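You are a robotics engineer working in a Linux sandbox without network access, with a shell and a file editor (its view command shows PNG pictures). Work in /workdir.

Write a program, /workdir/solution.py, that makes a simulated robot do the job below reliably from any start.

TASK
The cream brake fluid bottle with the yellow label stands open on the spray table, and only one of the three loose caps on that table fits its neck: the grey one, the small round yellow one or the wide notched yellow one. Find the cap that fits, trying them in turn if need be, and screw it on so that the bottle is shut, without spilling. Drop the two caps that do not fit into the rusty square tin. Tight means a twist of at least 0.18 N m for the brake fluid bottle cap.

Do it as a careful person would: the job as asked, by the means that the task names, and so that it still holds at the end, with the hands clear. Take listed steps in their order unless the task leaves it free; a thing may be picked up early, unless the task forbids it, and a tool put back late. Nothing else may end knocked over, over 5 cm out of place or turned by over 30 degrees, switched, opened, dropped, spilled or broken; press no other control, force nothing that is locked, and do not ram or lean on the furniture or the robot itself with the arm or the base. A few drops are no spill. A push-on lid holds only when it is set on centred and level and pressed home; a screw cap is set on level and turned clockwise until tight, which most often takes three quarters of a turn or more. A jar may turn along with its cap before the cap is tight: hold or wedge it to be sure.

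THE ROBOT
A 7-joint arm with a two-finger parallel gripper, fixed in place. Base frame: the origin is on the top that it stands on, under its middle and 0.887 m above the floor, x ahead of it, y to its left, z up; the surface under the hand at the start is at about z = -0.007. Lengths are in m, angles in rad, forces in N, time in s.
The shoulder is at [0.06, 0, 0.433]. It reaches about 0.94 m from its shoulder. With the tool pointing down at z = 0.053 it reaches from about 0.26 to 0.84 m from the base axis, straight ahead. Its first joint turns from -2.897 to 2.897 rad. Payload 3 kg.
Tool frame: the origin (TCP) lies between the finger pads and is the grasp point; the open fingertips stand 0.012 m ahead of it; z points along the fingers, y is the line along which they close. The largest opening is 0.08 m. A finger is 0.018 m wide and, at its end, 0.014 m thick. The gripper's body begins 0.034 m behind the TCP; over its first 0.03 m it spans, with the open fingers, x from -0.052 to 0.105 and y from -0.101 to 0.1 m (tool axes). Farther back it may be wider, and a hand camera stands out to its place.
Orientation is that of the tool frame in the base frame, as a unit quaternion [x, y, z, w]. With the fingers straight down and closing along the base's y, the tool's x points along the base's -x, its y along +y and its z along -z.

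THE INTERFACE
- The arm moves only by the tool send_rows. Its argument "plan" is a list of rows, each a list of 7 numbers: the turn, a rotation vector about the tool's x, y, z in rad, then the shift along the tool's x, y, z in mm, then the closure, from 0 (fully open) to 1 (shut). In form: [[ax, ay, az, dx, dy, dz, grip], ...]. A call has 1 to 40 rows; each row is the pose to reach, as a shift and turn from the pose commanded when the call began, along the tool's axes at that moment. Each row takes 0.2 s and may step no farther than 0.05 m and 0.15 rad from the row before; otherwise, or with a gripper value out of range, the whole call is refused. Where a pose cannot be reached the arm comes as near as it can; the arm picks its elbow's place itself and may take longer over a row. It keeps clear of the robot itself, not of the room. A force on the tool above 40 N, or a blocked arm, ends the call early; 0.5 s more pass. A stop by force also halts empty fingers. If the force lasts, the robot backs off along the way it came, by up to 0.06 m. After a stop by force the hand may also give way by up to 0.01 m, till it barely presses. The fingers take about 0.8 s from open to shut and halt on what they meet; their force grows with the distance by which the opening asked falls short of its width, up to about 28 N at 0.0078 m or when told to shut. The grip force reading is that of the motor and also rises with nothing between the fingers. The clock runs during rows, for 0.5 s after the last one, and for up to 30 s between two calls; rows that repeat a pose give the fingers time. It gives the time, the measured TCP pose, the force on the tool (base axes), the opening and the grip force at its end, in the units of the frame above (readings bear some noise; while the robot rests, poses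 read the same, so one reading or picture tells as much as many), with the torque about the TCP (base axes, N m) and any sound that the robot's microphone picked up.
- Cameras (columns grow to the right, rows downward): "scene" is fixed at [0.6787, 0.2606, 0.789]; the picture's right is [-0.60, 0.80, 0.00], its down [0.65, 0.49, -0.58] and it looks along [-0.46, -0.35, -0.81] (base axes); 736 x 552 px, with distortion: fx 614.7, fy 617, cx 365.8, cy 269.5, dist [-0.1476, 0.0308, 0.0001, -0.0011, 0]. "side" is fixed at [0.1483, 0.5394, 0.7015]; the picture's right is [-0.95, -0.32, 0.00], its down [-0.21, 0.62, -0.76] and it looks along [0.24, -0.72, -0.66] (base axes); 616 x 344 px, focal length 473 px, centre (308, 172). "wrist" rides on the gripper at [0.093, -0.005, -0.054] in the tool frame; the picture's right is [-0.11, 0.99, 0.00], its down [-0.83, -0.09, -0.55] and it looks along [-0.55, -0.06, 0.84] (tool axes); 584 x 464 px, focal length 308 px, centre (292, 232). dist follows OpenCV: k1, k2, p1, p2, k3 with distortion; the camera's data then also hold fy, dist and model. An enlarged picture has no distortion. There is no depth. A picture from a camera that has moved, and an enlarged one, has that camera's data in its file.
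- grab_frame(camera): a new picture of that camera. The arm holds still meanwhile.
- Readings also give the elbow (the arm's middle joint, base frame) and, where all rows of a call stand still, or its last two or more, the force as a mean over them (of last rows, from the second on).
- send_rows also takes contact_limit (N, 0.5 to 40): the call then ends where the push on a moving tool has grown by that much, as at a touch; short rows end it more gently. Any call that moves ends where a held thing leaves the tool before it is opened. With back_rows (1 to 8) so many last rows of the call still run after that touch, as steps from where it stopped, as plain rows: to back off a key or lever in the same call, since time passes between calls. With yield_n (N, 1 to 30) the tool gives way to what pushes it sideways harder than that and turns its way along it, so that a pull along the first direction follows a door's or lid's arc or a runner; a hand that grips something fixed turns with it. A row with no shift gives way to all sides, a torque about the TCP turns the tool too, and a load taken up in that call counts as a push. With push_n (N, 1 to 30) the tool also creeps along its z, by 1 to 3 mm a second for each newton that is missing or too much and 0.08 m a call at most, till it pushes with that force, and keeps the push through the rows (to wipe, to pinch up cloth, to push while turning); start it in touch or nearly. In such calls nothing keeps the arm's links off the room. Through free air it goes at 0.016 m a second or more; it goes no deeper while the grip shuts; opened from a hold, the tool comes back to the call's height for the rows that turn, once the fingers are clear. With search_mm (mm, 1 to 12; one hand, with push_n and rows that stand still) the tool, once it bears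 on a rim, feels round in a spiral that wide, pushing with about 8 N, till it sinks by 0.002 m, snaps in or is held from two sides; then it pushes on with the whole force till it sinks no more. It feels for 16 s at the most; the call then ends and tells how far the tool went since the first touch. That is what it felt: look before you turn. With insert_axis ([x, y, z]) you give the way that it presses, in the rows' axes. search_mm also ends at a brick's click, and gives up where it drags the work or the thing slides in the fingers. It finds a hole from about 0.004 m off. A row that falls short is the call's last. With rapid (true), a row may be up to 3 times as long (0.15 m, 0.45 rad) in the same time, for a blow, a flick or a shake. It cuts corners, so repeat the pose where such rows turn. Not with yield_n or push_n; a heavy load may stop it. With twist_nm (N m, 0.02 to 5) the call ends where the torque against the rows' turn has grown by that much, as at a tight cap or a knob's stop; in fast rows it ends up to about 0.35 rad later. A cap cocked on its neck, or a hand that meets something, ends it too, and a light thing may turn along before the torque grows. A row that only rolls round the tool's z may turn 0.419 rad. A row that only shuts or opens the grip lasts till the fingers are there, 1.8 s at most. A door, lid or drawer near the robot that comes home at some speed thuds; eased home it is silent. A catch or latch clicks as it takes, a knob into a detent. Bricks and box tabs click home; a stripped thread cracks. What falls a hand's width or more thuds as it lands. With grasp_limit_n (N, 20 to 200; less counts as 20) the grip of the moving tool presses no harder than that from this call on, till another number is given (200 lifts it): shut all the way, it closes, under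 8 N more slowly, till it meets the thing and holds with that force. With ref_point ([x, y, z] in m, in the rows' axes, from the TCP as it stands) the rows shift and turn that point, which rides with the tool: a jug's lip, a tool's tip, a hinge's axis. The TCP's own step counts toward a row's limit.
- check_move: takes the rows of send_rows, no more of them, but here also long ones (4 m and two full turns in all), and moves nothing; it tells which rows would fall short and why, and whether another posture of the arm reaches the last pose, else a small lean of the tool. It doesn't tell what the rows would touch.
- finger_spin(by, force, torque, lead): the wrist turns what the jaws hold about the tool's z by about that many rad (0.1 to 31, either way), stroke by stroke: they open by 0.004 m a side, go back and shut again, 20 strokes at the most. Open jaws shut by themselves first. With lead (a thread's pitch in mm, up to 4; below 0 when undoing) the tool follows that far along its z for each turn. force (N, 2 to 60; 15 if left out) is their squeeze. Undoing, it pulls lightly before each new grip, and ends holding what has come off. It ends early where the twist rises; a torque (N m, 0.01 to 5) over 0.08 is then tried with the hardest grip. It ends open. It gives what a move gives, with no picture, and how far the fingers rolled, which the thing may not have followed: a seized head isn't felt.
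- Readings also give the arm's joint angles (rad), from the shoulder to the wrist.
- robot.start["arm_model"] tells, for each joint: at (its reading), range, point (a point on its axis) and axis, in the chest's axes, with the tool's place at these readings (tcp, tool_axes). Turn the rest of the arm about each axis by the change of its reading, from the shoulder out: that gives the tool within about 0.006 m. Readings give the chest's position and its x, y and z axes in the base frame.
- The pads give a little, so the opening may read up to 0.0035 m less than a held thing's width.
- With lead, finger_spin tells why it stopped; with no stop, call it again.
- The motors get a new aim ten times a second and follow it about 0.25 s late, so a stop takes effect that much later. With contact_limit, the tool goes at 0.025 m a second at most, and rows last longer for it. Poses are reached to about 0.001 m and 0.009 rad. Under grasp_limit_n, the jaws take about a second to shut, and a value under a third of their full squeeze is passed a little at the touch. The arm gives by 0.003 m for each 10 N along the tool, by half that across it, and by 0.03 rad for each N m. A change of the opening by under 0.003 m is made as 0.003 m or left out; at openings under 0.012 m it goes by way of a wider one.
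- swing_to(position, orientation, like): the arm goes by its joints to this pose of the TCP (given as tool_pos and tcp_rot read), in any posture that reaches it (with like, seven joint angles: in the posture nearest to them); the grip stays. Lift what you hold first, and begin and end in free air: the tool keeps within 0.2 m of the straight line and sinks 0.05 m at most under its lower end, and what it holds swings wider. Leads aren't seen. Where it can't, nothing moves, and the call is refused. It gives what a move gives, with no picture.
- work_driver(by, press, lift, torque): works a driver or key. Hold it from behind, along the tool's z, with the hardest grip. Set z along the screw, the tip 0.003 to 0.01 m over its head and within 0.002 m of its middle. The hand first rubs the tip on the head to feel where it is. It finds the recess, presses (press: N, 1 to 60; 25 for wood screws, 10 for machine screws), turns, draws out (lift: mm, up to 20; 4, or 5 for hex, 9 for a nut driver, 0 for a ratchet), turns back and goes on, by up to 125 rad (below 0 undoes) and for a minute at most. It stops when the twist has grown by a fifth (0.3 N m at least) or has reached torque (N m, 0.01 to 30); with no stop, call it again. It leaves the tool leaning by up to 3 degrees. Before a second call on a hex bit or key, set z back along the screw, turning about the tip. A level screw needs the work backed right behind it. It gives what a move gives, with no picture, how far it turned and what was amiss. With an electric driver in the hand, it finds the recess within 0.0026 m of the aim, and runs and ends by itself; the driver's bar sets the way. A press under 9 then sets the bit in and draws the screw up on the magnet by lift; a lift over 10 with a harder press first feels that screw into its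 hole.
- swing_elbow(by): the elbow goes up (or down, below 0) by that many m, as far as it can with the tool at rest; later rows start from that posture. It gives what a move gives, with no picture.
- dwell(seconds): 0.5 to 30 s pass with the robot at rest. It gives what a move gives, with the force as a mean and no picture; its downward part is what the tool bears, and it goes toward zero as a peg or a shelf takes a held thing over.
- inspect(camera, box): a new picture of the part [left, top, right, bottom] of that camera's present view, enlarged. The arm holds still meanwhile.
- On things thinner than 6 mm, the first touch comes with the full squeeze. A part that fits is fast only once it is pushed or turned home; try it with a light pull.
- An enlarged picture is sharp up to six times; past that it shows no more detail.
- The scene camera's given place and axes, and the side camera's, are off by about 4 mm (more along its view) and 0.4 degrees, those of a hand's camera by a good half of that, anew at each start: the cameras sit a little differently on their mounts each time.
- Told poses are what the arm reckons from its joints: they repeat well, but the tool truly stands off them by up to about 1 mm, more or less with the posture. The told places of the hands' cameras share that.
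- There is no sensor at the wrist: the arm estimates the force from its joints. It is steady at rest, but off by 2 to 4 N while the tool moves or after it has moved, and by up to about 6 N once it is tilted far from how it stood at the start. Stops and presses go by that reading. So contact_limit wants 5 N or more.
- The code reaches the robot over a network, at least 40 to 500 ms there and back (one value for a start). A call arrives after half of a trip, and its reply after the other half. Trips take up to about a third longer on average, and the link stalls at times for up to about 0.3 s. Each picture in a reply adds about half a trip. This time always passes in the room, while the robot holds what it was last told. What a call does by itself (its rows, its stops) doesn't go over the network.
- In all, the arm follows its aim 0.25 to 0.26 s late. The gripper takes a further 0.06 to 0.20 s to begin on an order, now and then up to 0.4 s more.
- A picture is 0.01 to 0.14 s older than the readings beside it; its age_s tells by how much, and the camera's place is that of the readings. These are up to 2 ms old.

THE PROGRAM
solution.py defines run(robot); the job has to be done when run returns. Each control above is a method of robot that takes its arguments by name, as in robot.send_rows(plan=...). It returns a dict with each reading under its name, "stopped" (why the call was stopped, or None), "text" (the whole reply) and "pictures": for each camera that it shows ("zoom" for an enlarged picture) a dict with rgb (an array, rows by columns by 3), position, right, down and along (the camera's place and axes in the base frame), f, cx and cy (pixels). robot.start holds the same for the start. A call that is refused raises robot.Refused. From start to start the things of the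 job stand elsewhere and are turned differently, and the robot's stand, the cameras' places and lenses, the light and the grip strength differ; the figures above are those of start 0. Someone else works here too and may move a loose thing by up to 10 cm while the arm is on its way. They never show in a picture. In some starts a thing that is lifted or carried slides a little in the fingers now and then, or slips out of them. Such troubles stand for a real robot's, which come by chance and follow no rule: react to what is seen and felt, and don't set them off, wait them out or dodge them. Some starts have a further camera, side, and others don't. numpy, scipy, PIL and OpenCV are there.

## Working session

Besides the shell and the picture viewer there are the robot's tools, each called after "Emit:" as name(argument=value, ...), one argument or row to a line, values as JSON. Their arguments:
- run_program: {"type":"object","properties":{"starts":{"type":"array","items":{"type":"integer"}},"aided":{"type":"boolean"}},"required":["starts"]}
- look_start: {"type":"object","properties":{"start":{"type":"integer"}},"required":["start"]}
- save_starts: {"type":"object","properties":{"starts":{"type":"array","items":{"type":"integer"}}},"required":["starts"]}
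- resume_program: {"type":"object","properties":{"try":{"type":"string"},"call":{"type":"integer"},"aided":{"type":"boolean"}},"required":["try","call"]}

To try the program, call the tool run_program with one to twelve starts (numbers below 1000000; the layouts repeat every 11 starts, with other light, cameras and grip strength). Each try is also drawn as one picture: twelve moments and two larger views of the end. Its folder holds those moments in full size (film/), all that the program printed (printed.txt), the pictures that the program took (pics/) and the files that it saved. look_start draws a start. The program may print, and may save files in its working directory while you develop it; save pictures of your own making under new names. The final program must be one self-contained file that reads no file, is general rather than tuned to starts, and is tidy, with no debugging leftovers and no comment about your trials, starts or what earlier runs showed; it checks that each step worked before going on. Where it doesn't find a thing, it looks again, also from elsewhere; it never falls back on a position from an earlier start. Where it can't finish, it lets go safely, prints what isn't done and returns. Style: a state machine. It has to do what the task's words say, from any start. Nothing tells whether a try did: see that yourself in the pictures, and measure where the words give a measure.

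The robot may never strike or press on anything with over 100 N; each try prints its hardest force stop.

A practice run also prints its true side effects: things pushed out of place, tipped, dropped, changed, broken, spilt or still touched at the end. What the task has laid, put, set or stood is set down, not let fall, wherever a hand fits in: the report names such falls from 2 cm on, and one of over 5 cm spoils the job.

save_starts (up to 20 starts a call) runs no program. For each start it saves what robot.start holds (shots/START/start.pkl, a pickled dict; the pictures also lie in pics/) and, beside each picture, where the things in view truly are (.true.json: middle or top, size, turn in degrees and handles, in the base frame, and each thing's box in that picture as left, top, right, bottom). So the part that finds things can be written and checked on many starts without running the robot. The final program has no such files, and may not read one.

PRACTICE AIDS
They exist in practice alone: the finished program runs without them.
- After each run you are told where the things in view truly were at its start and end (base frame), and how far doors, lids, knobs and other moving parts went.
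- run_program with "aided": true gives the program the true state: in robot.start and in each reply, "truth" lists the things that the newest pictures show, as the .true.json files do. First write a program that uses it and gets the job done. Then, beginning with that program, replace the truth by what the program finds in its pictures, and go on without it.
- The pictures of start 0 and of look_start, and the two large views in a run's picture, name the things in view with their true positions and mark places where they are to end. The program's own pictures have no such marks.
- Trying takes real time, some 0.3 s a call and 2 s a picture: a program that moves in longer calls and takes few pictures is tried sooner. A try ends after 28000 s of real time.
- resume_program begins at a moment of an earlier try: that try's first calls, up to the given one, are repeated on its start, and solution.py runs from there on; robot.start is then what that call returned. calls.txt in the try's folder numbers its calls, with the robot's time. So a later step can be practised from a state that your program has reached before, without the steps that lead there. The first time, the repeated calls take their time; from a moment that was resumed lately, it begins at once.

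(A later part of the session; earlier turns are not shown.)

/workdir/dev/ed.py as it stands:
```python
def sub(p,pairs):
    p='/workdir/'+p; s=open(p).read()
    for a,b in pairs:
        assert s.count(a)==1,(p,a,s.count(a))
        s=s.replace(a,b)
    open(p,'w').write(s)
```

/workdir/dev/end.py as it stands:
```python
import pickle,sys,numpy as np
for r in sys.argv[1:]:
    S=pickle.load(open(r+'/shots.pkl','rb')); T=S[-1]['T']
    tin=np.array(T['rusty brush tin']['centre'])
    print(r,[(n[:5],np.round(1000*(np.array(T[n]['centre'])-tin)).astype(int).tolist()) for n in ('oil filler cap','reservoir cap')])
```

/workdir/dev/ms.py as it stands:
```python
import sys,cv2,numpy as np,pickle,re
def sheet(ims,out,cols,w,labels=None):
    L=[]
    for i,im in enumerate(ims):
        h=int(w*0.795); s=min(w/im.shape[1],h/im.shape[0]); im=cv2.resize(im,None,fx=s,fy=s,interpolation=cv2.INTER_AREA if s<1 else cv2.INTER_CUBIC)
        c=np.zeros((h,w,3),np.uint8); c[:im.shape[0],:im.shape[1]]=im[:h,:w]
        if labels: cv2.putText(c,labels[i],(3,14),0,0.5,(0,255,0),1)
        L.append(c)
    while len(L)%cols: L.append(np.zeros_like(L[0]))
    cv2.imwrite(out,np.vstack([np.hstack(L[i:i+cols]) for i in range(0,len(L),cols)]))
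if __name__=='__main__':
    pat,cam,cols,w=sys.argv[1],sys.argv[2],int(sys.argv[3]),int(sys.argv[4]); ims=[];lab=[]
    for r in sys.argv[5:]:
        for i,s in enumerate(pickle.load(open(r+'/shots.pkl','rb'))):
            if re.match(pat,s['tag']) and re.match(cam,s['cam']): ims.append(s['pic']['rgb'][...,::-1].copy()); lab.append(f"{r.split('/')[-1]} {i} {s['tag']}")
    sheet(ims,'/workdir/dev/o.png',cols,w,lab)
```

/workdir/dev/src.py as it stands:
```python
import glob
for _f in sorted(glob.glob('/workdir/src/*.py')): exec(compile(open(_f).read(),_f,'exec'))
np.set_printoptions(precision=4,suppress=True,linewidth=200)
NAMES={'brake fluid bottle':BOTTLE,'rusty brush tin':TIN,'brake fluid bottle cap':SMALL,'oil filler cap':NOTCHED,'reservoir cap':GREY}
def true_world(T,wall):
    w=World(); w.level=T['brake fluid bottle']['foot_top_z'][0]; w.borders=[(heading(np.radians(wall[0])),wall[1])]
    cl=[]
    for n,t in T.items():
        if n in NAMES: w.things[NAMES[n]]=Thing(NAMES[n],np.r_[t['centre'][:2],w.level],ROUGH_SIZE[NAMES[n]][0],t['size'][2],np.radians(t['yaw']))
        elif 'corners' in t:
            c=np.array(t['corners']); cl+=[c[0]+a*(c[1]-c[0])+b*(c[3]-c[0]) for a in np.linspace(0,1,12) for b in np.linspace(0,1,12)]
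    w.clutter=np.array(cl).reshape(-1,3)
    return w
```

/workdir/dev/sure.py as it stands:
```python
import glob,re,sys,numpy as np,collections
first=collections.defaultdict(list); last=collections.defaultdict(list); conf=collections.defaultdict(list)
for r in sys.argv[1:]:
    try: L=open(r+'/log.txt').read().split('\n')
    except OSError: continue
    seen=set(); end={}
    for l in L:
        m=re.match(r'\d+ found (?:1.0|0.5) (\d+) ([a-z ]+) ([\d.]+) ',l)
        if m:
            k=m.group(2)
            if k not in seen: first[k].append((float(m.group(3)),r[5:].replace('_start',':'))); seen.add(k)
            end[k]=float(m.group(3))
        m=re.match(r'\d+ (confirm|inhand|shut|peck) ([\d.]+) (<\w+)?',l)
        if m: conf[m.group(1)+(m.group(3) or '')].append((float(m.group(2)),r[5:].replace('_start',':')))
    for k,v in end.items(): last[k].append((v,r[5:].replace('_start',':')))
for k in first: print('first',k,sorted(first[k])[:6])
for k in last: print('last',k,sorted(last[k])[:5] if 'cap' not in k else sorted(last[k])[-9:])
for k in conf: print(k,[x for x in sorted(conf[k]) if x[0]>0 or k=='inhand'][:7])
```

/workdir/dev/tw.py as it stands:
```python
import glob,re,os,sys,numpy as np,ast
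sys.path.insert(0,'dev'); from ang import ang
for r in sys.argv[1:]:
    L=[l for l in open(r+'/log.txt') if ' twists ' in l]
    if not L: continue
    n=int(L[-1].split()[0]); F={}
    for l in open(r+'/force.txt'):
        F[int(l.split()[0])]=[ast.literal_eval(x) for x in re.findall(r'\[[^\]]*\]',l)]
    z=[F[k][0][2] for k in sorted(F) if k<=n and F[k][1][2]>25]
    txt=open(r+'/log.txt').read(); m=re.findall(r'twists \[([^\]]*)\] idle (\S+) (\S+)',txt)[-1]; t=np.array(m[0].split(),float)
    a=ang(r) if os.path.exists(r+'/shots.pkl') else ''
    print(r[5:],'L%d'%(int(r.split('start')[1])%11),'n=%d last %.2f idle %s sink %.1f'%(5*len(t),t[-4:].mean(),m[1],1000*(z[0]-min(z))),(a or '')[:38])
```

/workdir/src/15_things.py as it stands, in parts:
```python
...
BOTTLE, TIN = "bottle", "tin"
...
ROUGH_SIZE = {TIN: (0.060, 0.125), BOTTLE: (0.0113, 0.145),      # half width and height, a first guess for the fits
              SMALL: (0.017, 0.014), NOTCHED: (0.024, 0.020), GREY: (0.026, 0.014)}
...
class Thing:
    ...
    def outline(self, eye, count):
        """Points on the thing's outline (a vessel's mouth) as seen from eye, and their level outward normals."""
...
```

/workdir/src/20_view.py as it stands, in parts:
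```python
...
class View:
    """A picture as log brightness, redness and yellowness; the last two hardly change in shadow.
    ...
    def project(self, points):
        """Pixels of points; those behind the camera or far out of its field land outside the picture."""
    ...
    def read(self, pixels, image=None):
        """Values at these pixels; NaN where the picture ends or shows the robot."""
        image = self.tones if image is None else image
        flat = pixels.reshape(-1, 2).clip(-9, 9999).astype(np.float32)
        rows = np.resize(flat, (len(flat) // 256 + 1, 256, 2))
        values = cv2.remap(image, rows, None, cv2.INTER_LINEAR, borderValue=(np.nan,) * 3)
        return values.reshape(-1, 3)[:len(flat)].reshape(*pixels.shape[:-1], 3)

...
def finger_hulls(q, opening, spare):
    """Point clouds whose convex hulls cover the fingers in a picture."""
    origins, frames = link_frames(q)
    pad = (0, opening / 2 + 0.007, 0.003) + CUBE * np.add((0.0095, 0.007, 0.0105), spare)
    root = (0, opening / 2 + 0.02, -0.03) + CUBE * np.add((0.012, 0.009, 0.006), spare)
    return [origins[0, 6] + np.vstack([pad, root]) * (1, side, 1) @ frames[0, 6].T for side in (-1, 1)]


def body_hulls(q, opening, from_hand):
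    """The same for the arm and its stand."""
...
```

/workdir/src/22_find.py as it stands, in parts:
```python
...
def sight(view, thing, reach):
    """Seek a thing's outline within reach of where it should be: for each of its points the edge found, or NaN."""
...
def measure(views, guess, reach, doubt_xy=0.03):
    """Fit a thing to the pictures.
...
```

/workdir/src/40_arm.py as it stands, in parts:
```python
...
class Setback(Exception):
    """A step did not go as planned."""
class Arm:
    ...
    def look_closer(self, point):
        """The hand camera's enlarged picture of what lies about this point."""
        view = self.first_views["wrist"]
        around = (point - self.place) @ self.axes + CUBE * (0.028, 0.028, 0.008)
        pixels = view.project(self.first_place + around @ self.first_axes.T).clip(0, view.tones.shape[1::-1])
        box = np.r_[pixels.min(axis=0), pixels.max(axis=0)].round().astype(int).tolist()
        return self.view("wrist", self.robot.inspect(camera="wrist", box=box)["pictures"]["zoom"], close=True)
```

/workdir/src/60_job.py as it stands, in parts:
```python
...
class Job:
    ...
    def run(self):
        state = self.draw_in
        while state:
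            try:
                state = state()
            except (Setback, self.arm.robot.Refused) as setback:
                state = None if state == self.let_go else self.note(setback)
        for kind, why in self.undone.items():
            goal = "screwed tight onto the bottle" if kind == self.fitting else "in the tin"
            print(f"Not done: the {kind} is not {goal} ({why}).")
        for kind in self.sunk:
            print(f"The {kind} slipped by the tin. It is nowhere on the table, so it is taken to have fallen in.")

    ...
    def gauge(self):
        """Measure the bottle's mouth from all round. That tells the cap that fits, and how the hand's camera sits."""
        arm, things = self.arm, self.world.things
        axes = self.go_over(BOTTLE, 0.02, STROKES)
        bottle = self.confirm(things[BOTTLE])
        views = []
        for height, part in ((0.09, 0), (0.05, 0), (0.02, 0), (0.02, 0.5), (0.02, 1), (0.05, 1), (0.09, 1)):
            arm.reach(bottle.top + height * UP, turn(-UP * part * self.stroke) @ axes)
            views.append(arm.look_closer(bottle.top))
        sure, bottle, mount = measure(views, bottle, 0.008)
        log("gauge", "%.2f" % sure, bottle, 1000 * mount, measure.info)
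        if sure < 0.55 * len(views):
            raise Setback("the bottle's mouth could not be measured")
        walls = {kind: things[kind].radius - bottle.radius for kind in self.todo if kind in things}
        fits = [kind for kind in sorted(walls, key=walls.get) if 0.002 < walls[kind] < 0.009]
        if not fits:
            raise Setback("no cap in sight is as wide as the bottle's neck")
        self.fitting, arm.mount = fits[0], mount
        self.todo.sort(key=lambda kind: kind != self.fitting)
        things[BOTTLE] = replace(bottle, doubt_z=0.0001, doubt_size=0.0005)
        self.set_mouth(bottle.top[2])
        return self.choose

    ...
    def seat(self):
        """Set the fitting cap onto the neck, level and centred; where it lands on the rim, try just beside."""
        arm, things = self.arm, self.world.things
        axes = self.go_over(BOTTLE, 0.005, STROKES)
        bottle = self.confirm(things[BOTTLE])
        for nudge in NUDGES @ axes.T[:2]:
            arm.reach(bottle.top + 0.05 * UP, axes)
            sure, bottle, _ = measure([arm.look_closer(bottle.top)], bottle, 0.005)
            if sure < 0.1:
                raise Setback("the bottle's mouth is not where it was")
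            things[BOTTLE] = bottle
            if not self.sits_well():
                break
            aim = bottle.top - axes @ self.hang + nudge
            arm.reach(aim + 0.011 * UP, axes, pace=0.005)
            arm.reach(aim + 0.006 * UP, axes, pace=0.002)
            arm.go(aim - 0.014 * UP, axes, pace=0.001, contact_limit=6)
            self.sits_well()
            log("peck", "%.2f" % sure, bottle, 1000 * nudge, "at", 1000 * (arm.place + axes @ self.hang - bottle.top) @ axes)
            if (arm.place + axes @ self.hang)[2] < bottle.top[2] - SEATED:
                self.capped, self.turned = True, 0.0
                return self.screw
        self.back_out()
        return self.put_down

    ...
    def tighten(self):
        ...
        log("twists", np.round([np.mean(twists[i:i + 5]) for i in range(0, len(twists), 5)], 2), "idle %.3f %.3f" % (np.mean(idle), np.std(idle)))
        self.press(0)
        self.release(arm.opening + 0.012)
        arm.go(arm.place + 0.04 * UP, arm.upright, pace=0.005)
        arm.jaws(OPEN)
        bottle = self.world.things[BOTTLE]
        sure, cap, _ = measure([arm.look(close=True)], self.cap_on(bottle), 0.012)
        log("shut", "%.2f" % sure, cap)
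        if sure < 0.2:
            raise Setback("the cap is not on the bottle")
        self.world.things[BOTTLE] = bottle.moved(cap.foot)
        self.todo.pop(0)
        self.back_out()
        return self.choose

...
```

```bash
cd /workdir; grep -h " gauge [0-9]" runs/037_start67/log.txt | head -4 | cut -c1-260; grep -h "confirm" runs/037_start67/log.txt | head -3; grep -h END runs/037*/log.txt | sed -E 's/\{.*\}//' | tr '\n' ';'; echo; grep -H " gauge [0-9]" runs/03[2-7]_*/log.txt | grep -v start67 | awk '{print $3,$1}' | sort -n | head -8; cd dev; cat > data.py <<'E'
from src import *
import pickle,glob,time,sys
from ms import sheet
log=lambda *a:None
def load(run):
    S=pickle.load(open(run+'/shots.pkl','rb'))
    return S
def rgb(s):
    if s['pic']['rgb'].ndim<3: s['pic']['rgb']=cv2.imdecode(s['pic']['rgb'],1)
    return s['pic']['rgb']
def mk(s,mount=None,close=None):
    c='wrist' if s['cam']=='zoom' else s['cam']; rgb(s); q=np.array(s['q']); mount=mount if c=='wrist' else None
    h=finger_hulls(q,s['opening'],0.003 if mount is None else 0)
    if not (s['cam']=='zoom' if close is None else close): h+=body_hulls(q,s['opening'],c=='wrist')
    v=View(c,s['pic'],Rotation.from_quat(s['rot']).as_matrix(),h,s.get('white'),mount); v.rgb=s['pic']['rgb']; return v
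def shots(run):
    S=load(run); wh={}
    for s in S:
        c='wrist' if s['cam']=='zoom' else s['cam']
        if c not in wh: wh[c]=mk(s).white
        s['white']=wh[c]
    return S
def tt(T):
    return {NAMES[n]:Thing(NAMES[n],np.r_[t['centre'][:2],t['foot_top_z'][0]],ROUGH_SIZE[NAMES[n]][0],t['size'][2],np.radians(t['yaw'])) for n,t in T.items() if n in NAMES}
def draw(v,things=(),edges=None,gain=1.6):
    im=np.clip(v.rgb[...,::-1]*gain,0,255).astype(np.uint8).copy(); m=np.isnan(v.tones[...,0]); im[m]=(im[m]*0.7+(60,0,0)).astype(np.uint8)
    for t in things:
        for p in v.project(t.outline(v.place,96)[0]): cv2.circle(im,tuple(np.round(p).astype(int).tolist()),2,(0,255,0),-1)
    if edges is not None:
        for p in v.project(edges[np.isfinite(edges[:,0])]): cv2.circle(im,tuple(np.round(p).astype(int).tolist()),2,(0,0,255),-1)
    return im
E
cat > g1.py <<'E'
from data import *
S=shots('../runs/'+sys.argv[1]); Z=[s for s in S if s['cam']=='zoom'][:7]; V=[mk(s) for s in Z]; b=tt(Z[0]['T'])[BOTTLE]
sure,t,m=measure(V,b,0.008); print(sure,t,m,measure.info)
sheet([draw(v,(),sight(v,t,0.008),1.6) for v in V]+[rgb(S[1])[...,::-1].copy()],'o.png',4,330)
E
python3 g1.py 037_start67
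```

```text
31 gauge 3.08 <bottl [426.2 250.6   1.1  11.2 146.3  -0. ]> [ 6.0988 -0.5063 -0.413   1.1306  2.5278  0.0578] (array([1.  , 1.  , 1.  , 0.69, 0.81, 0.53, 0.18]), array([1.  , 1.  , 1.  , 0.01, 0.2 , 0.21, 0.04]))
68 gauge 3.06 <bottl [425.3 250.5   3.   11.3 143.5   0. ]> [ 6.209  -1.1101 -0.404  -0.4568  1.6472  0.3642] (array([1.  , 1.  , 1.  , 0.97, 0.81, 0.61, 0.48]), array([1.  , 1.  , 1.  , 0.01, 0.17, 0.18, 0.01]))
104 gauge 3.04 <bottl [425.5 250.4   3.1  11.3 143.6  -0. ]> [ 5.7332 -1.0979 -0.3706 -1.9093  4.3127  0.268 ] (array([1.  , 1.  , 1.  , 0.82, 0.81, 0.6 , 0.33]), array([1.  , 1.  , 1.  , 0.02, 0.17, 0.1 , 0.01]))
140 gauge 3.05 <bottl [425.5 251.1   3.1  11.3 143.6   0. ]> [ 6.2078 -1.3979 -0.2858  0.5002  4.57    0.3244] (array([1.  , 1.  , 1.  , 0.85, 0.81, 0.56, 0.18]), array([1.  , 1.  , 1.  , 0.02, 0.16, 0.16, 0.06]))
17 confirm 1.00 <bottl [424.9 248.6   3.7  10.3 150.5  -0. ]>
54 confirm 1.00 <bottl [424.3 248.    5.5  10.4 147.2  -0. ]>
90 confirm 1.00 <bottl [424.5 248.2   5.5  10.4 147.2   0. ]>
258 END t=360  rss 214;252 END t=323  rss 220;268 END t=403  rss 210;295 END t=556  rss 227;244 END t=317  rss 212;267 END t=410  rss 212;250 END t=317  rss 210;1331 END t=2790  rss 270;264 END t=339  rss 209;320 END t=455  rss 232;252 END t=372  rss 229;249 END t=305  rss 210;
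4.83 runs/033_start30/log.txt:34
5.20 runs/033_start36/log.txt:40
5.54 runs/037_start63/log.txt:36
5.62 runs/032_start26/log.txt:30
5.68 runs/034_start47/log.txt:38
5.85 runs/034_start41/log.txt:36
5.87 runs/032_start19/log.txt:34
5.92 runs/036_start52/log.txt:36
7.0 Thing(kind='bottle', foot=array([ 0.4199,  0.241 , -0.001 ]), radius=np.float64(0.011374210051009517), height=np.float64(0.14651975205179035), yaw=np.float64(-1.6580627893946116), doubt_z=0.006, doubt_size=0.05) [-0.0039  0.002   0.0009  0.0038 -0.0021 -0.0008] (array([1., 1., 1., 1., 1., 1., 1.]), array([1., 1., 1., 1., 1., 1., 1.]))
```

View /workdir/dev/o.png

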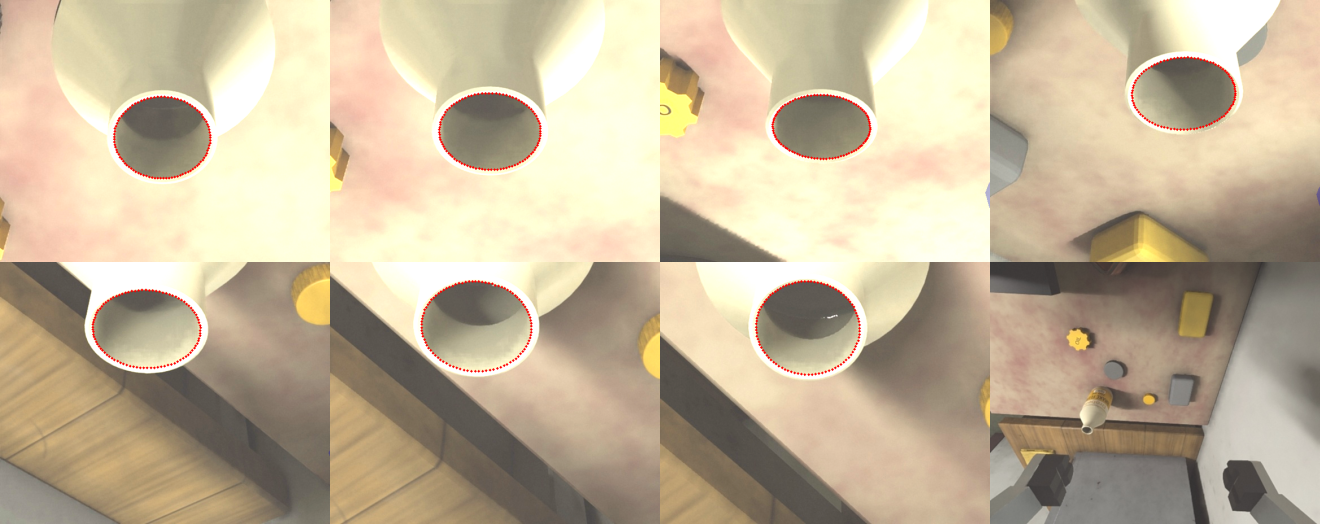

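```bash
cd /workdir; python3 - <<'E'
import sys; sys.path.insert(0,'dev')
from ed import sub
sub('src/60_job.py',[
('''            views.append(arm.look_closer(bottle.top))
        sure, bottle, mount = measure(views, bottle, 0.008)
        log("gauge"''','''            views.append(arm.look_closer(bottle.top))
            sure, bottle, mount = measure(views, things[BOTTLE], 0.022)
        log("gauge"'''),
('''            goal = "screwed tight onto the bottle" if kind == self.fitting else "in the tin"
''','''            goal = {None: "on the bottle or in the tin", kind: "tight on the bottle"}.get(self.fitting, "in the tin")
''')])
E
dev/lg 037_start69 | sed -n '/== pick notch/,$p' | grep -E "MOVED|confirm|closed|note|call|== pick|watch" | head -14 | cut -c1-150; cd dev; cat > g2.py <<'E'
from data import *
import re,os
out=[]
for r in sorted(glob.glob('../runs/03[3-7]_*')):
    if not os.path.exists(r+'/shots.pkl'): continue
    S=shots(r); Z=[s for s in S if s['cam']=='zoom'][:7]; V=[mk(s) for s in Z]; b=tt(Z[0]['T'])[BOTTLE]
    m=np.array(re.search(r'confirm \S+ <bottl \[([^\]]*)',open(r+'/log.txt').read()).group(1).split(),float)/1000
    g=Thing(BOTTLE,m[:3],m[3],m[4]); e=[]
    for n in (1,3,4,7):
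        sure,t,mo=measure(V[:n],g,0.022); e.append(1000*np.linalg.norm(t.top-b.top))
    out.append((sure,r[8:],'%.1f'%(1000*np.linalg.norm(g.top-b.top)),np.round(e,1)))
for o in sorted(out)[:6]+sorted(out,key=lambda o:-o[3].max())[:5]+sorted(out,key=lambda o:-o[3][-1])[:3]: print(*o)
E
python3 g2.py
```

```text
183 == pick notched yellow cap t=236
190 watch tin 0.61 3.8
190 watch bottle 0.39 3.0
195 watch tin 0.33 3.1
195 watch bottle 0.23 8.4
196 confirm 0.90 <notch [322.6 195.9  -2.1  23.8  19.5  -0. ]>
197    MOVED oil filler cap [0.323, 0.195, 0.008] [0.251, 0.204, 0.008] 0 at pick notched yellow cap
198 closed 0.0 [ 0.4781  0.6388 15.2882]
198 == note notched yellow cap the fingers missed the notched yellow cap t=252
216 == pick notched yellow cap t=280
221 watch tin 1.23 2.7
221 watch bottle 0.46 8.1
226 watch tin 0.24 3.0
226 watch bottle 0.82 0.9
5.132378472222222 033_start36 6.8 [8.1 1.4 0.5 0.8]
5.412760416666666 033_start30 10.0 [13.6  2.5  1.3  1. ]
5.544162326388889 037_start63 6.7 [10.7  3.1  2.6  2.7]
5.773328993055556 034_start47 6.8 [9.2 2.7 2.3 1.5]
6.000108506944445 034_start45 6.5 [11.7  2.3  1.   1.8]
6.214735243055555 036_start53 3.8 [1.3 7.2 6.5 6.9]
6.487087673611111 036_start44 14.5 [20.2  8.2  7.7  7.7]
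7.0 037_start67 14.4 [18.8  6.4  4.2  3.3]
6.632921006944445 036_start58 13.0 [15.3  3.4  3.2  3.1]
6.9384765625 036_start61 8.6 [13.7  2.   0.7  0.6]
5.412760416666666 033_start30 10.0 [13.6  2.5  1.3  1. ]
6.487087673611111 036_start44 14.5 [20.2  8.2  7.7  7.7]
6.214735243055555 036_start53 3.8 [1.3 7.2 6.5 6.9]
6.837673611111111 034_start46 3.3 [8.3 6.4 5.9 5.8]
```

```bash
cd /workdir; grep -h " confirm " runs/03[0-7]_*/log.txt | awk '$3<0.4{print $3,$4}' | sort | uniq -c | tr '\n' ';'; echo; grep -h " touch " runs/03[0-7]_*/log.txt | awk '{print $5}' | sort -n | tr '\n' ' '; echo; grep -h close_in runs/03[2-7]_*/log.txt | awk '{i=(NR-1)%3+1; print $3/i}' | sort -n | head -5 | tr '\n' ' '; python3 dev/sure.py runs/037_* | tail -7; python3 dev/tw.py runs/037_*
```

```text
      9 0.00 <notch;      1 0.00 <small;      1 0.01 <notch;      1 0.10 <tin;      1 0.11 <notch;      5 0.12 <grey;      3 0.13 <grey;      1 0.13 <notch;      1 0.20 <notch;      1 0.21 <grey;      2 0.26 <tin;      2 0.28 <grey;      1 0.32 <grey;      2 0.33 <grey;      1 0.33 <tin;      1 0.35 <grey;      1 0.37 <tin;      1 0.38 <grey;
-7.6 -4.7 -4.0 -3.3 -2.7 -2.5 -2.3 -2.2 -2.2 -2.1 -2.1 -1.8 -1.7 -1.5 -1.3 -1.1 -0.7 -0.7 -0.3 -0.2 -0.2 -0.2 -0.0 -0.0 -0.0 0.0 0.1 0.1 0.2 0.2 0.2 0.3 0.4 0.4 0.5 0.5 0.6 0.7 0.9 0.9 1.1 1.3 1.3 1.3 1.4 1.4 1.5 1.6 1.6 1.7 1.9 2.1 2.4 2.8 3.1 3.6 3.7 3.8 3.8 3.9 3.9 4.2 4.2 4.3 4.3 4.7 4.7 5.4 5.8 6.0 7.0 
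0.79 0.803333 0.806667 0.82 0.846667 confirm<small [(0.8, '037:52'), (0.82, '037:68'), (0.9, '037:69'), (0.92, '037:66'), (0.94, '037:56'), (0.96, '037:62'), (0.98, '037:65')]
inhand [(0.21, '037:69'), (0.23, '037:69'), (0.29, '037:71'), (0.3, '037:68'), (0.3, '037:68'), (0.33, '037:66'), (0.33, '037:66')]
peck<bottl [(0.47, '037:69'), (0.58, '037:71'), (0.64, '037:70'), (0.71, '037:62'), (0.75, '037:64'), (0.77, '037:66'), (0.92, '037:65')]
shut<small [(0.39, '037:69'), (0.86, '037:66'), (1.0, '037:52'), (1.0, '037:56'), (1.0, '037:62'), (1.0, '037:63'), (1.0, '037:64')]
confirm<notch [(0.64, '037:65'), (0.71, '037:69'), (0.77, '037:69'), (0.77, '037:70'), (0.8, '037:64'), (0.84, '037:62'), (0.88, '037:71')]
confirm<tin [(0.47, '037:66'), (0.49, '037:70'), (0.5, '037:71'), (0.55, '037:64'), (0.56, '037:56'), (0.58, '037:52'), (0.58, '037:63')]
confirm<grey [(0.32, '037:70'), (0.78, '037:52'), (0.78, '037:63'), (0.86, '037:69'), (0.98, '037:66'), (1.0, '037:56'), (1.0, '037:62')]
037_start52 L8 n=20 last 0.29 idle 0.094 sink 0.6 turn 266  bottle turned 15 shift 3.2  
037_start56 L1 n=35 last 0.20 idle 0.045 sink 1.3 turn 267  bottle turned 24 shift 3.6  
037_start62 L7 n=25 last 0.25 idle -0.153 sink 0.5 turn 265  bottle turned 15 shift 3.2  
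037_start63 L8 n=30 last 0.21 idle 0.160 sink 3.4 turn 270  bottle turned 18 shift 3.2  
037_start64 L9 n=20 last 0.23 idle -0.025 sink 0.9 turn 266  bottle turned 10 shift 1.0  
037_start65 L10 n=20 last 0.24 idle -0.031 sink 1.8 turn 263  bottle turned 10 shift 3.2  
037_start66 L0 n=20 last 0.22 idle -0.060 sink 2.1 turn 263  bottle turned 12 shift 1.0  
037_start68 L2 n=35 last 0.23 idle 0.070 sink 1.2 turn 269  bottle turned 22 shift 2.0  
037_start69 L3 n=30 last 0.23 idle 0.174 sink 1.0 turn 268  bottle turned 16 shift 1.4  
037_start70 L4 n=25 last 0.21 idle -0.018 sink 0.6 turn 266  bottle turned 17 shift 2.2  
037_start71 L5 n=30 last 0.23 idle 0.003 sink 0.7 turn 266  bottle turned 20 shift 2.0  
```

```bash
cd /workdir; grep " confirm " runs/03[0-7]_*/log.txt | awk '$3<0.3 && $3>0.05{print $1,$3,$4}' | sed 's/runs.//; s/.log.txt//' | tr '\n' ';'; cd dev; cat > c1.py <<'E'
from data import *
import re
ims=[];lab=[]
for a in sys.argv[1:]:
    r,pat=a.split(':'); S=shots('../runs/'+r)
    l=[l for l in open('../runs/'+r+'/log.txt') if re.search(pat,l)][0]; n=int(l.split()[0])
    s=[s for s in S if s['n']<=n and s['cam'] in('wrist','zoom')][-3 if 'peck' in l else -1]
    m=np.array(re.search(r'<\w+ +\[([^\]]*)',l).group(1).split(),float)/(1000,1000,1000,1000,1000,57.3)
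    k=[k for k in ROUGH_SIZE if '<'+k[:3] in l][0]; t=Thing(k,m[:3],m[3],m[4],m[5])
    v=mk(s,s['mount'],close=None if 'confirm' in l else True); im=draw(v,(),None,1.5)
    p=v.project(t.top); R=int(2.5*t.radius*v.focal[0]/np.linalg.norm(t.top-v.place)); z=165/R
    M=np.array([[z,0,165-z*p[0]],[0,z,131-z*p[1]]]); im=cv2.warpAffine(im,M,(330,262)); e=sight(v,t,0.005)
    for q in v.project(e[np.isfinite(e[:,0])]): cv2.circle(im,tuple((M@np.r_[q,1]).round().astype(int).tolist()),1,(0,0,255),-1)
    ims.append(im); lab.append(r+' '+' '.join(l.split()[1:3]))
sheet(ims,'o.png',4,330,lab)
E
python3 c1.py '037_start70:confirm.*grey' '033_start37:confirm.*grey' '037_start69:shut' '037_start69:peck' '034_start47:peck' '034_start39:shut' '037_start71:peck' '037_start66:confirm.*tin'
```

```text
030_start12:197 0.26 <tin;030_start13:198 0.26 <tin;030_start13:229 0.10 <tin;031_start15:218 0.21 <grey;031_start17:219 0.28 <grey;031_start20:269 0.13 <notch;031_start20:300 0.20 <notch;031_start20:335 0.11 <notch;031_start7:402 0.12 <grey;031_start7:435 0.13 <grey;031_start7:467 0.12 <grey;031_start7:505 0.12 <grey;031_start7:538 0.12 <grey;031_start7:571 0.13 <grey;031_start7:609 0.12 <grey;031_start7:642 0.13 <grey;033_start37:214 0.28 <grey;
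```

View /workdir/dev/o.png

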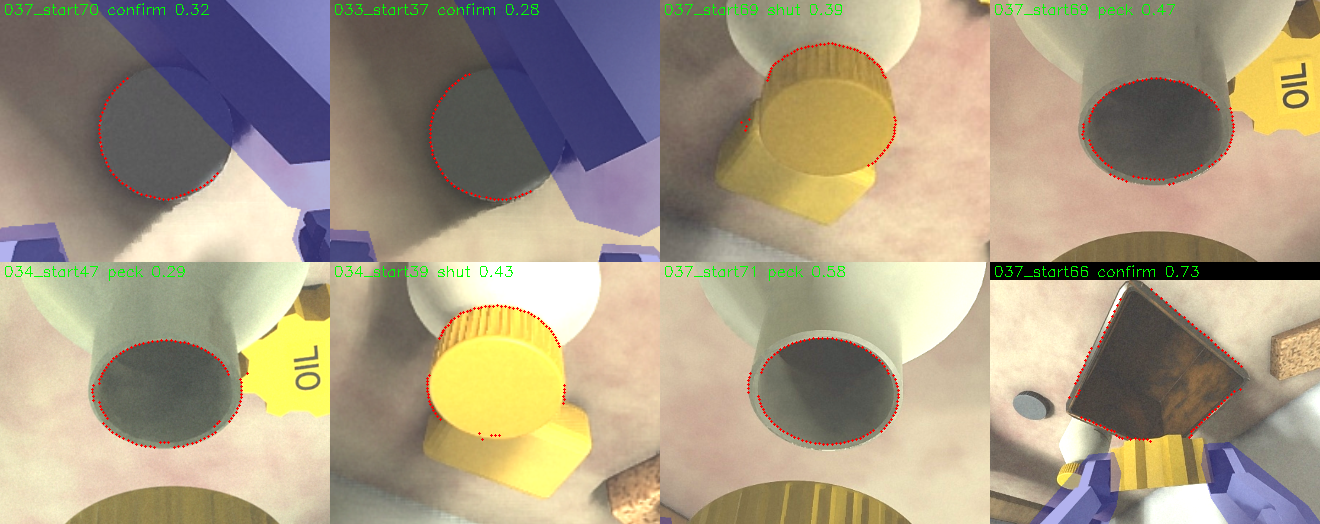

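```bash
cd /workdir; python3 - <<'E'
import sys; sys.path.insert(0,'dev')
from ed import sub
sub('src/60_job.py',[
('''        if sure < 0.2:
            raise Setback("the cap is not on the bottle")''','''        if sure < 0.1:
            raise Setback("the cap is not on the bottle")'''),
('''        if sure < 0.2:
            raise Setback(f"the {thing.kind} is not where it was")''','''        if sure < 0.15:
            raise Setback(f"the {thing.kind} is not where it was")''')])
E
./build
```

```text
1415 solution.py
```

Emit:
run_program(
  starts=[67,72,73,74,75,76,77,78,79,80,81,82],
  aided=true,
)

```text
start 67: the program ran to its end; ended at 345 s after 252 calls; force stops 0; side effects: none; picture: runs/038_start67/film.png
truly, at the start (base frame, m): brake fluid bottle middle [0.42, 0.241, 0.07], turned -95.0 degrees; reservoir cap middle [0.332, 0.285, 0.005], turned 123.0 degrees; rusty brush tin middle [0.027, 0.31, 0.06], turned -42.0 degrees; oil filler cap middle [0.25, 0.209, 0.008], turned 154.0 degrees; waxing sponge middle [0.182, 0.476, 0.015]; primer foam pad middle [0.382, 0.471, 0.015]
truly, at the end (base frame, m): brake fluid bottle middle [0.42, 0.241, 0.07], turned -118.0 degrees; reservoir cap middle [0.003, 0.312, 0.007], turned -66.0 degrees; rusty brush tin middle [0.027, 0.31, 0.06], turned -42.0 degrees; brake fluid bottle cap middle [0.42, 0.241, 0.14], turned -154.0 degrees

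start 72: the program ran to its end; ended at 300 s after 249 calls; force stops 0; side effects: none; picture: runs/038_start72/film.png
truly, at the start (base frame, m): brake fluid bottle middle [0.34, -0.146, 0.066], turned 61.0 degrees; reservoir cap middle [0.208, -0.197, 0.0], turned -12.0 degrees; rusty brush tin middle [0.539, 0.003, 0.056], turned 124.0 degrees; oil filler cap middle [0.359, 0.069, 0.003], turned 67.0 degrees; waxing sponge middle [0.487, -0.201, 0.011]; primer foam pad middle [0.34, -0.337, 0.011]; brake fluid bottle cap middle [0.324, -0.253, 0.0], turned -18.0 degrees; sanding block middle [0.609, -0.111, 0.008], turned -161.0 degrees
truly, at the end (base frame, m): brake fluid bottle middle [0.338, -0.144, 0.066], turned 42.0 degrees; reservoir cap middle [0.521, -0.031, 0.015], turned 102.0 degrees; rusty brush tin middle [0.539, 0.003, 0.056], turned 124.0 degrees; oil filler cap middle [0.54, 0.005, 0.005], turned 52.0 degrees

start 73: the program ran to its end; ended at 302 s after 242 calls; force stops 0; side effects: none; picture: runs/038_start73/film.png
truly, at the start (base frame, m): brake fluid bottle middle [0.448, -0.285, 0.068], turned -83.0 degrees; reservoir cap middle [0.277, -0.153, 0.002], turned -41.0 degrees; rusty brush tin middle [0.49, -0.016, 0.058], turned 104.0 degrees; oil filler cap middle [0.294, 0.035, 0.005], turned 7.0 degrees; brake fluid bottle cap middle [0.301, -0.254, 0.002], turned -43.0 degrees; waxing sponge middle [0.245, -0.406, 0.013]; sanding block middle [0.676, -0.433, 0.01], turned 175.0 degrees
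truly, at the end (base frame, m): brake fluid bottle middle [0.446, -0.283, 0.068], turned -91.0 degrees; reservoir cap middle [0.486, -0.013, 0.024], turned -2.0 degrees; rusty brush tin middle [0.49, -0.016, 0.058], turned 104.0 degrees
truly, parts that move: spray table right drawer slides from 0 (shut) to 336 (open) mm: 0 at the start, 0 to 0 on the way, 0 at the end

start 74: the program ran to its end; ended at 562 s after 336 calls; force stops 0; side effects: none; picture: runs/038_start74/film.png
truly, at the start (base frame, m): brake fluid bottle middle [0.093, 0.317, 0.066], turned 137.0 degrees; reservoir cap middle [0.16, 0.038, 0.001], turned 10.0 degrees; rusty brush tin middle [0.263, 0.346, 0.056], turned 99.0 degrees; oil filler cap middle [0.156, 0.49, 0.004], turned 64.0 degrees
truly, at the end (base frame, m): brake fluid bottle middle [0.091, 0.314, 0.066], turned 127.0 degrees; reservoir cap middle [0.369, 0.295, 0.019], turned -30.0 degrees; rusty brush tin middle [0.263, 0.346, 0.056], turned 99.0 degrees; oil filler cap middle [0.238, 0.364, 0.006], turned 46.0 degrees; curing oven door middle [0.033, -0.491, 0.174], turned to 0.0 degrees (shut 0.0, open 105.0)
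truly, parts that move: spray table right drawer slides from 0 (shut) to 336 (open) mm: 0 at the start, 0 to 0 on the way, 0 at the end; infrared lamp timer turns from 0 (shut) to 270 (open) degrees: -0 at the start, -0 to -0 on the way, -0 at the end; curing oven door turns from 0 (shut) to 105 (open) degrees: 0 at the start, 0 to 0 on the way, 0 at the end
setback: the notched yellow cap is not where it was
setback: the bottle has been moved
setback: the cap slipped out of the fingers
The grey cap slipped by the tin. It is nowhere on the table, so it is taken to have fallen in.

start 75: the program ran to its end; ended at 315 s after 251 calls; force stops 0; side effects: none; picture: runs/038_start75/film.png
truly, at the start (base frame, m): brake fluid bottle middle [0.551, 0.059, 0.071], turned 148.0 degrees; reservoir cap middle [0.272, -0.065, 0.006], turned -89.0 degrees; rusty brush tin middle [0.391, 0.161, 0.061], turned 64.0 degrees; oil filler cap middle [0.268, 0.051, 0.009], turned -61.0 degrees; sanding block middle [0.704, 0.051, 0.014], turned -175.0 degrees; waxing sponge middle [0.503, -0.159, 0.016]
truly, at the end (base frame, m): brake fluid bottle middle [0.548, 0.058, 0.071], turned 127.0 degrees; reservoir cap middle [0.391, 0.164, 0.028], turned -60.0 degrees; rusty brush tin middle [0.391, 0.161, 0.061], turned 64.0 degrees
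truly, parts that move: spray table right drawer slides from 0 (shut) to 336 (open) mm: 0 at the start, 0 to 0 on the way, 0 at the end

start 76: the program ran to its end; ended at 363 s after 248 calls; force stops 0; side effects: none; picture: runs/038_start76/film.png
truly, at the start (base frame, m): brake fluid bottle middle [0.485, 0.016, 0.068], turned 45.0 degrees; reservoir cap middle [0.243, -0.121, 0.002], turned -82.0 degrees; rusty brush tin middle [0.428, 0.182, 0.058], turned -38.0 degrees; oil filler cap middle [0.36, 0.063, 0.005], turned 13.0 degrees; waxing sponge middle [0.488, -0.217, 0.013]; brake fluid bottle cap middle [0.242, -0.203, 0.002], turned -20.0 degrees; sanding block middle [0.708, -0.028, 0.01], turned -104.0 degrees; primer foam pad middle [0.338, -0.351, 0.013]
truly, at the end (base frame, m): brake fluid bottle middle [0.484, 0.016, 0.068], turned 32.0 degrees; reservoir cap middle [0.393, 0.183, 0.023], turned -88.0 degrees; rusty brush tin middle [0.428, 0.182, 0.058], turned -38.0 degrees; oil filler cap middle [0.434, 0.183, 0.007], turned 28.0 degrees
truly, parts that move: spray table right drawer slides from 0 (shut) to 336 (open) mm: 0 at the start, 0 to 0 on the way, 0 at the end

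start 77: the program ran to its end; ended at 338 s after 261 calls; force stops 0; side effects: none; picture: runs/038_start77/film.png
truly, at the start (base frame, m): brake fluid bottle middle [0.391, -0.054, 0.066], turned 56.0 degrees; reservoir cap middle [0.279, -0.032, 0.0], turned 11.0 degrees; rusty brush tin middle [0.492, 0.033, 0.056], turned 50.0 degrees; oil filler cap middle [0.421, 0.113, 0.003], turned 17.0 degrees; waxing sponge middle [0.446, -0.206, 0.011]; primer foam pad middle [0.302, -0.345, 0.011]; brake fluid bottle cap middle [0.261, -0.124, 0.0], turned 10.0 degrees
truly, at the end (base frame, m): brake fluid bottle middle [0.388, -0.053, 0.066], turned 32.0 degrees; reservoir cap middle [0.502, 0.041, 0.016], turned 37.0 degrees; rusty brush tin middle [0.492, 0.033, 0.056], turned 50.0 degrees; brake fluid bottle cap middle [0.388, -0.053, 0.136], turned 127.0 degrees
truly, parts that move: infrared lamp head turns from 0 (shut) to 65 (open) degrees: 65 at the start, 65 to 65 on the way, 65 at the end

start 78: the program ran to its end; ended at 328 s after 250 calls; force stops 0; side effects: none; picture: runs/038_start78/film.png
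truly, at the start (base frame, m): brake fluid bottle middle [0.42, 0.241, 0.07], turned -95.0 degrees; reservoir cap middle [0.332, 0.285, 0.005], turned 123.0 degrees; rusty brush tin middle [0.027, 0.31, 0.06], turned -42.0 degrees; oil filler cap middle [0.25, 0.209, 0.008], turned 154.0 degrees; brake fluid bottle cap middle [0.424, 0.382, 0.005], turned 94.0 degrees; primer foam pad middle [0.382, 0.471, 0.015]
truly, at the end (base frame, m): brake fluid bottle middle [0.419, 0.24, 0.07], turned -115.0 degrees; rusty brush tin middle [0.027, 0.31, 0.06], turned -42.0 degrees; brake fluid bottle cap middle [0.419, 0.24, 0.14], turned -149.0 degrees

start 79: the program ran to its end; ended at 380 s after 278 calls; force stops 2, the hardest at 40 N; side effects: none; picture: runs/038_start79/film.png
truly, at the start (base frame, m): brake fluid bottle middle [0.19, -0.23, 0.072], turned 47.0 degrees; reservoir cap middle [0.022, -0.218, 0.007], turned -91.0 degrees; rusty brush tin middle [0.439, -0.324, 0.062], turned -35.0 degrees; oil filler cap middle [0.369, -0.043, 0.01], turned -11.0 degrees
truly, at the end (base frame, m): brake fluid bottle middle [0.191, -0.231, 0.072], turned 11.0 degrees; reservoir cap middle [0.435, -0.322, 0.024], turned 8.0 degrees; rusty brush tin middle [0.439, -0.324, 0.062], turned -35.0 degrees; brake fluid bottle cap middle [0.191, -0.231, 0.142], turned 143.0 degrees
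truly, parts that move: spray table right drawer slides from 0 (shut) to 336 (open) mm: 0 at the start, 0 to 0 on the way, 0 at the end; infrared lamp timer turns from 0 (shut) to 270 (open) degrees: -0 at the start, -0 to -0 on the way, -0 at the end

start 80: the program ran to its end; ended at 341 s after 251 calls; force stops 0; side effects: none; picture: runs/038_start80/film.png
truly, at the start (base frame, m): brake fluid bottle middle [0.343, 0.085, 0.07], turned 114.0 degrees; reservoir cap middle [0.186, -0.022, 0.005], turned -45.0 degrees; rusty brush tin middle [0.18, 0.338, 0.06], turned -144.0 degrees; oil filler cap middle [0.323, 0.196, 0.008], turned -99.0 degrees; waxing sponge middle [0.5, 0.149, 0.015]
truly, at the end (base frame, m): brake fluid bottle middle [0.342, 0.085, 0.07], turned 104.0 degrees; reservoir cap middle [0.179, 0.392, 0.026], turned 49.0 degrees; rusty brush tin middle [0.18, 0.338, 0.06], turned -144.0 degrees; oil filler cap middle [0.178, 0.342, 0.01], turned -70.0 degrees
truly, parts that move: infrared lamp head turns from 0 (shut) to 65 (open) degrees: 65 at the start, 65 to 65 on the way, 65 at the end

start 81: the program ran to its end; ended at 472 s after 317 calls; force stops 0; side effects: none; picture: runs/038_start81/film.png
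truly, at the start (base frame, m): brake fluid bottle middle [0.375, 0.271, 0.067], turned 128.0 degrees; reservoir cap middle [0.156, 0.187, 0.001], turned -45.0 degrees; rusty brush tin middle [0.212, 0.526, 0.057], turned -140.0 degrees; oil filler cap middle [0.229, 0.321, 0.004], turned 116.0 degrees; waxing sponge middle [0.489, 0.202, 0.012]; sanding block middle [0.445, 0.513, 0.009], turned -109.0 degrees; brake fluid bottle cap middle [0.302, 0.158, 0.001], turned 56.0 degrees
truly, at the end (base frame, m): brake fluid bottle middle [0.372, 0.269, 0.067], turned 38.0 degrees; reservoir cap middle [0.203, 0.561, 0.003], turned -71.0 degrees; rusty brush tin middle [0.212, 0.527, 0.057], turned -140.0 degrees; oil filler cap middle [0.191, 0.508, 0.021], turned 71.0 degrees; brake fluid bottle cap middle [0.372, 0.269, 0.137], turned 138.0 degrees; waxing sponge middle [0.489, 0.202, 0.012]; primer foam pad middle [0.485, 0.002, 0.012]
truly, parts that move: infrared lamp timer turns from 0 (shut) to 270 (open) degrees: -0 at the start, -0 to -0 on the way, -0 at the end
setback: the notched yellow cap is not where it was

start 82: the program ran to its end; ended at 391 s after 248 calls; force stops 0; side effects: none; picture: runs/038_start82/film.png
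truly, at the start (base frame, m): brake fluid bottle middle [0.485, -0.046, 0.064], turned 164.0 degrees; reservoir cap middle [0.334, -0.009, -0.002], turned 19.0 degrees; rusty brush tin middle [0.352, 0.131, 0.054], turned -31.0 degrees; oil filler cap middle [0.485, 0.251, 0.001], turned -169.0 degrees
truly, at the end (base frame, m): brake fluid bottle middle [0.483, -0.046, 0.064], turned 144.0 degrees; reservoir cap middle [0.377, 0.118, 0.0], turned -70.0 degrees; rusty brush tin middle [0.352, 0.131, 0.054], turned -31.0 degrees; oil filler cap middle [0.319, 0.141, 0.003], turned -162.0 degrees
truly, parts that move: infrared lamp timer turns from 0 (shut) to 270 (open) degrees: -0 at the start, -0 to -0 on the way, -0 at the end
```

```bash
cd /workdir; python3 dev/tw.py runs/038_*; python3 dev/end.py runs/038_* | cut -c6-; grep -A1 twists runs/038_start81/log.txt; dev/lg 038_start74 | sed -n '/== pick grey/,$p' | grep -vE "found 2.0" | cut -c1-150
```

```text
038_start67 L1 n=35 last 0.23 idle 0.093 sink 1.7 turn 269  bottle turned 23 shift 2.0  
038_start72 L6 n=25 last 0.22 idle 0.017 sink 5.2 turn 265  bottle turned 19 shift 2.8  
038_start73 L7 n=20 last 0.26 idle 0.089 sink 0.7 turn 265  bottle turned 8 shift 3.6  c
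038_start74 L8 n=25 last 0.21 idle 0.042 sink 2.0 turn 270  bottle turned 10 shift 3.6  
038_start75 L9 n=30 last 0.22 idle 0.082 sink 0.8 turn 267  bottle turned 21 shift 3.0  
038_start76 L10 n=25 last 0.22 idle 0.240 sink 1.2 turn 270  bottle turned 12 shift 2.2  
038_start77 L0 n=30 last 0.23 idle -0.009 sink 1.1 turn 265  bottle turned 24 shift 3.2  
038_start78 L1 n=30 last 0.23 idle 0.152 sink 0.8 turn 268  bottle turned 20 shift 1.4  
038_start79 L2 n=35 last 0.21 idle -0.037 sink 1.6 turn 271  bottle turned 36 shift 0.0  
038_start80 L3 n=25 last 0.26 idle 0.280 sink 1.6 turn 267  bottle turned 9 shift 1.4  c
038_start81 L4 n=70 last 0.21 idle 0.147 sink 1.1 turn 270  bottle turned 90 shift 4.5  
038_start82 L5 n=30 last 0.21 idle 0.029 sink 0.9 turn 264  bottle turned 20 shift 1.4  
038_start67 [('oil f', [32, 2, -50]), ('reser', [-24, 2, -53])]
038_start72 [('oil f', [1, 2, -51]), ('reser', [-18, -34, -41])]
038_start73 [('oil f', [-1, -1, -51]), ('reser', [-4, 3, -34])]
038_start74 [('oil f', [-25, 18, -50]), ('reser', [106, -51, -37])]
038_start75 [('oil f', [1, -4, -50]), ('reser', [0, 3, -33])]
038_start76 [('oil f', [6, 1, -51]), ('reser', [-35, 1, -35])]
038_start77 [('oil f', [2, 35, -51]), ('reser', [10, 8, -40])]
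038_start78 [('oil f', [28, 6, -50]), ('reser', [-30, -4, -53])]
038_start79 [('oil f', [16, 6, -50]), ('reser', [-4, 2, -38])]
038_start80 [('oil f', [-2, 4, -50]), ('reser', [-1, 54, -34])]
038_start81 [('oil f', [-21, -19, -36]), ('reser', [-9, 34, -54])]
038_start82 [('oil f', [-33, 10, -51]), ('reser', [25, -13, -54])]
214 twists [-0.11  0.04  0.06  0.09  0.08  0.08  0.03  0.09  0.14  0.17  0.14  0.2   0.26  0.25] idle 0.147 0.049
224 shut 0.84 <small [371.9 269.4 129.4  16.7  13.2   0. ]>
289 == pick grey cap t=474
289 grasp 0.8726646259971648 [0.0129 0.0054 0.0156] [ 0.4435 -0.0266 -0.0659  2.8637 -0.0137  1.1771 -0.0031]
296 watch tin 0.92 5.3
296 watch bottle 0.77 1.7
301 watch tin 0.83 5.0
301 watch bottle 0.76 1.9
302 confirm 0.73 <grey  [159.8  38.4  -6.   26.2  13.9  -0. ]>
304 closed 0.0503 [-2.8341 -0.1109 20.493 ]
307 == drop grey cap t=494
309    call 309 swing_to ['stopped: the held thing left the tool; the commanded pose is now the measured one'] [0.2781, 0.2625, 0.2022]
310 == note grey cap the cap slipped out of the fingers t=499
310 == recover grey cap t=499
313 == survey grey cap t=503
336 found 0.5 9 tin 4.00 <tin [261.1 345.2  -6.   59.8 127.5   8.7]>
336 found 0.5 9 bottle 6.22 <bottl [ 90.5 313.4  -6.   11.4 144.7   0. ]>
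336 found 0.5 9 notched yellow cap 0.00 <notch [60.   0.  -6.  23.1 19.2  0. ]>
336 found 0.5 9 grey cap 0.25 <grey  [366.6 299.1  -6.   23.6  13.9   0. ]>
336 END t=562 {} rss 244
```

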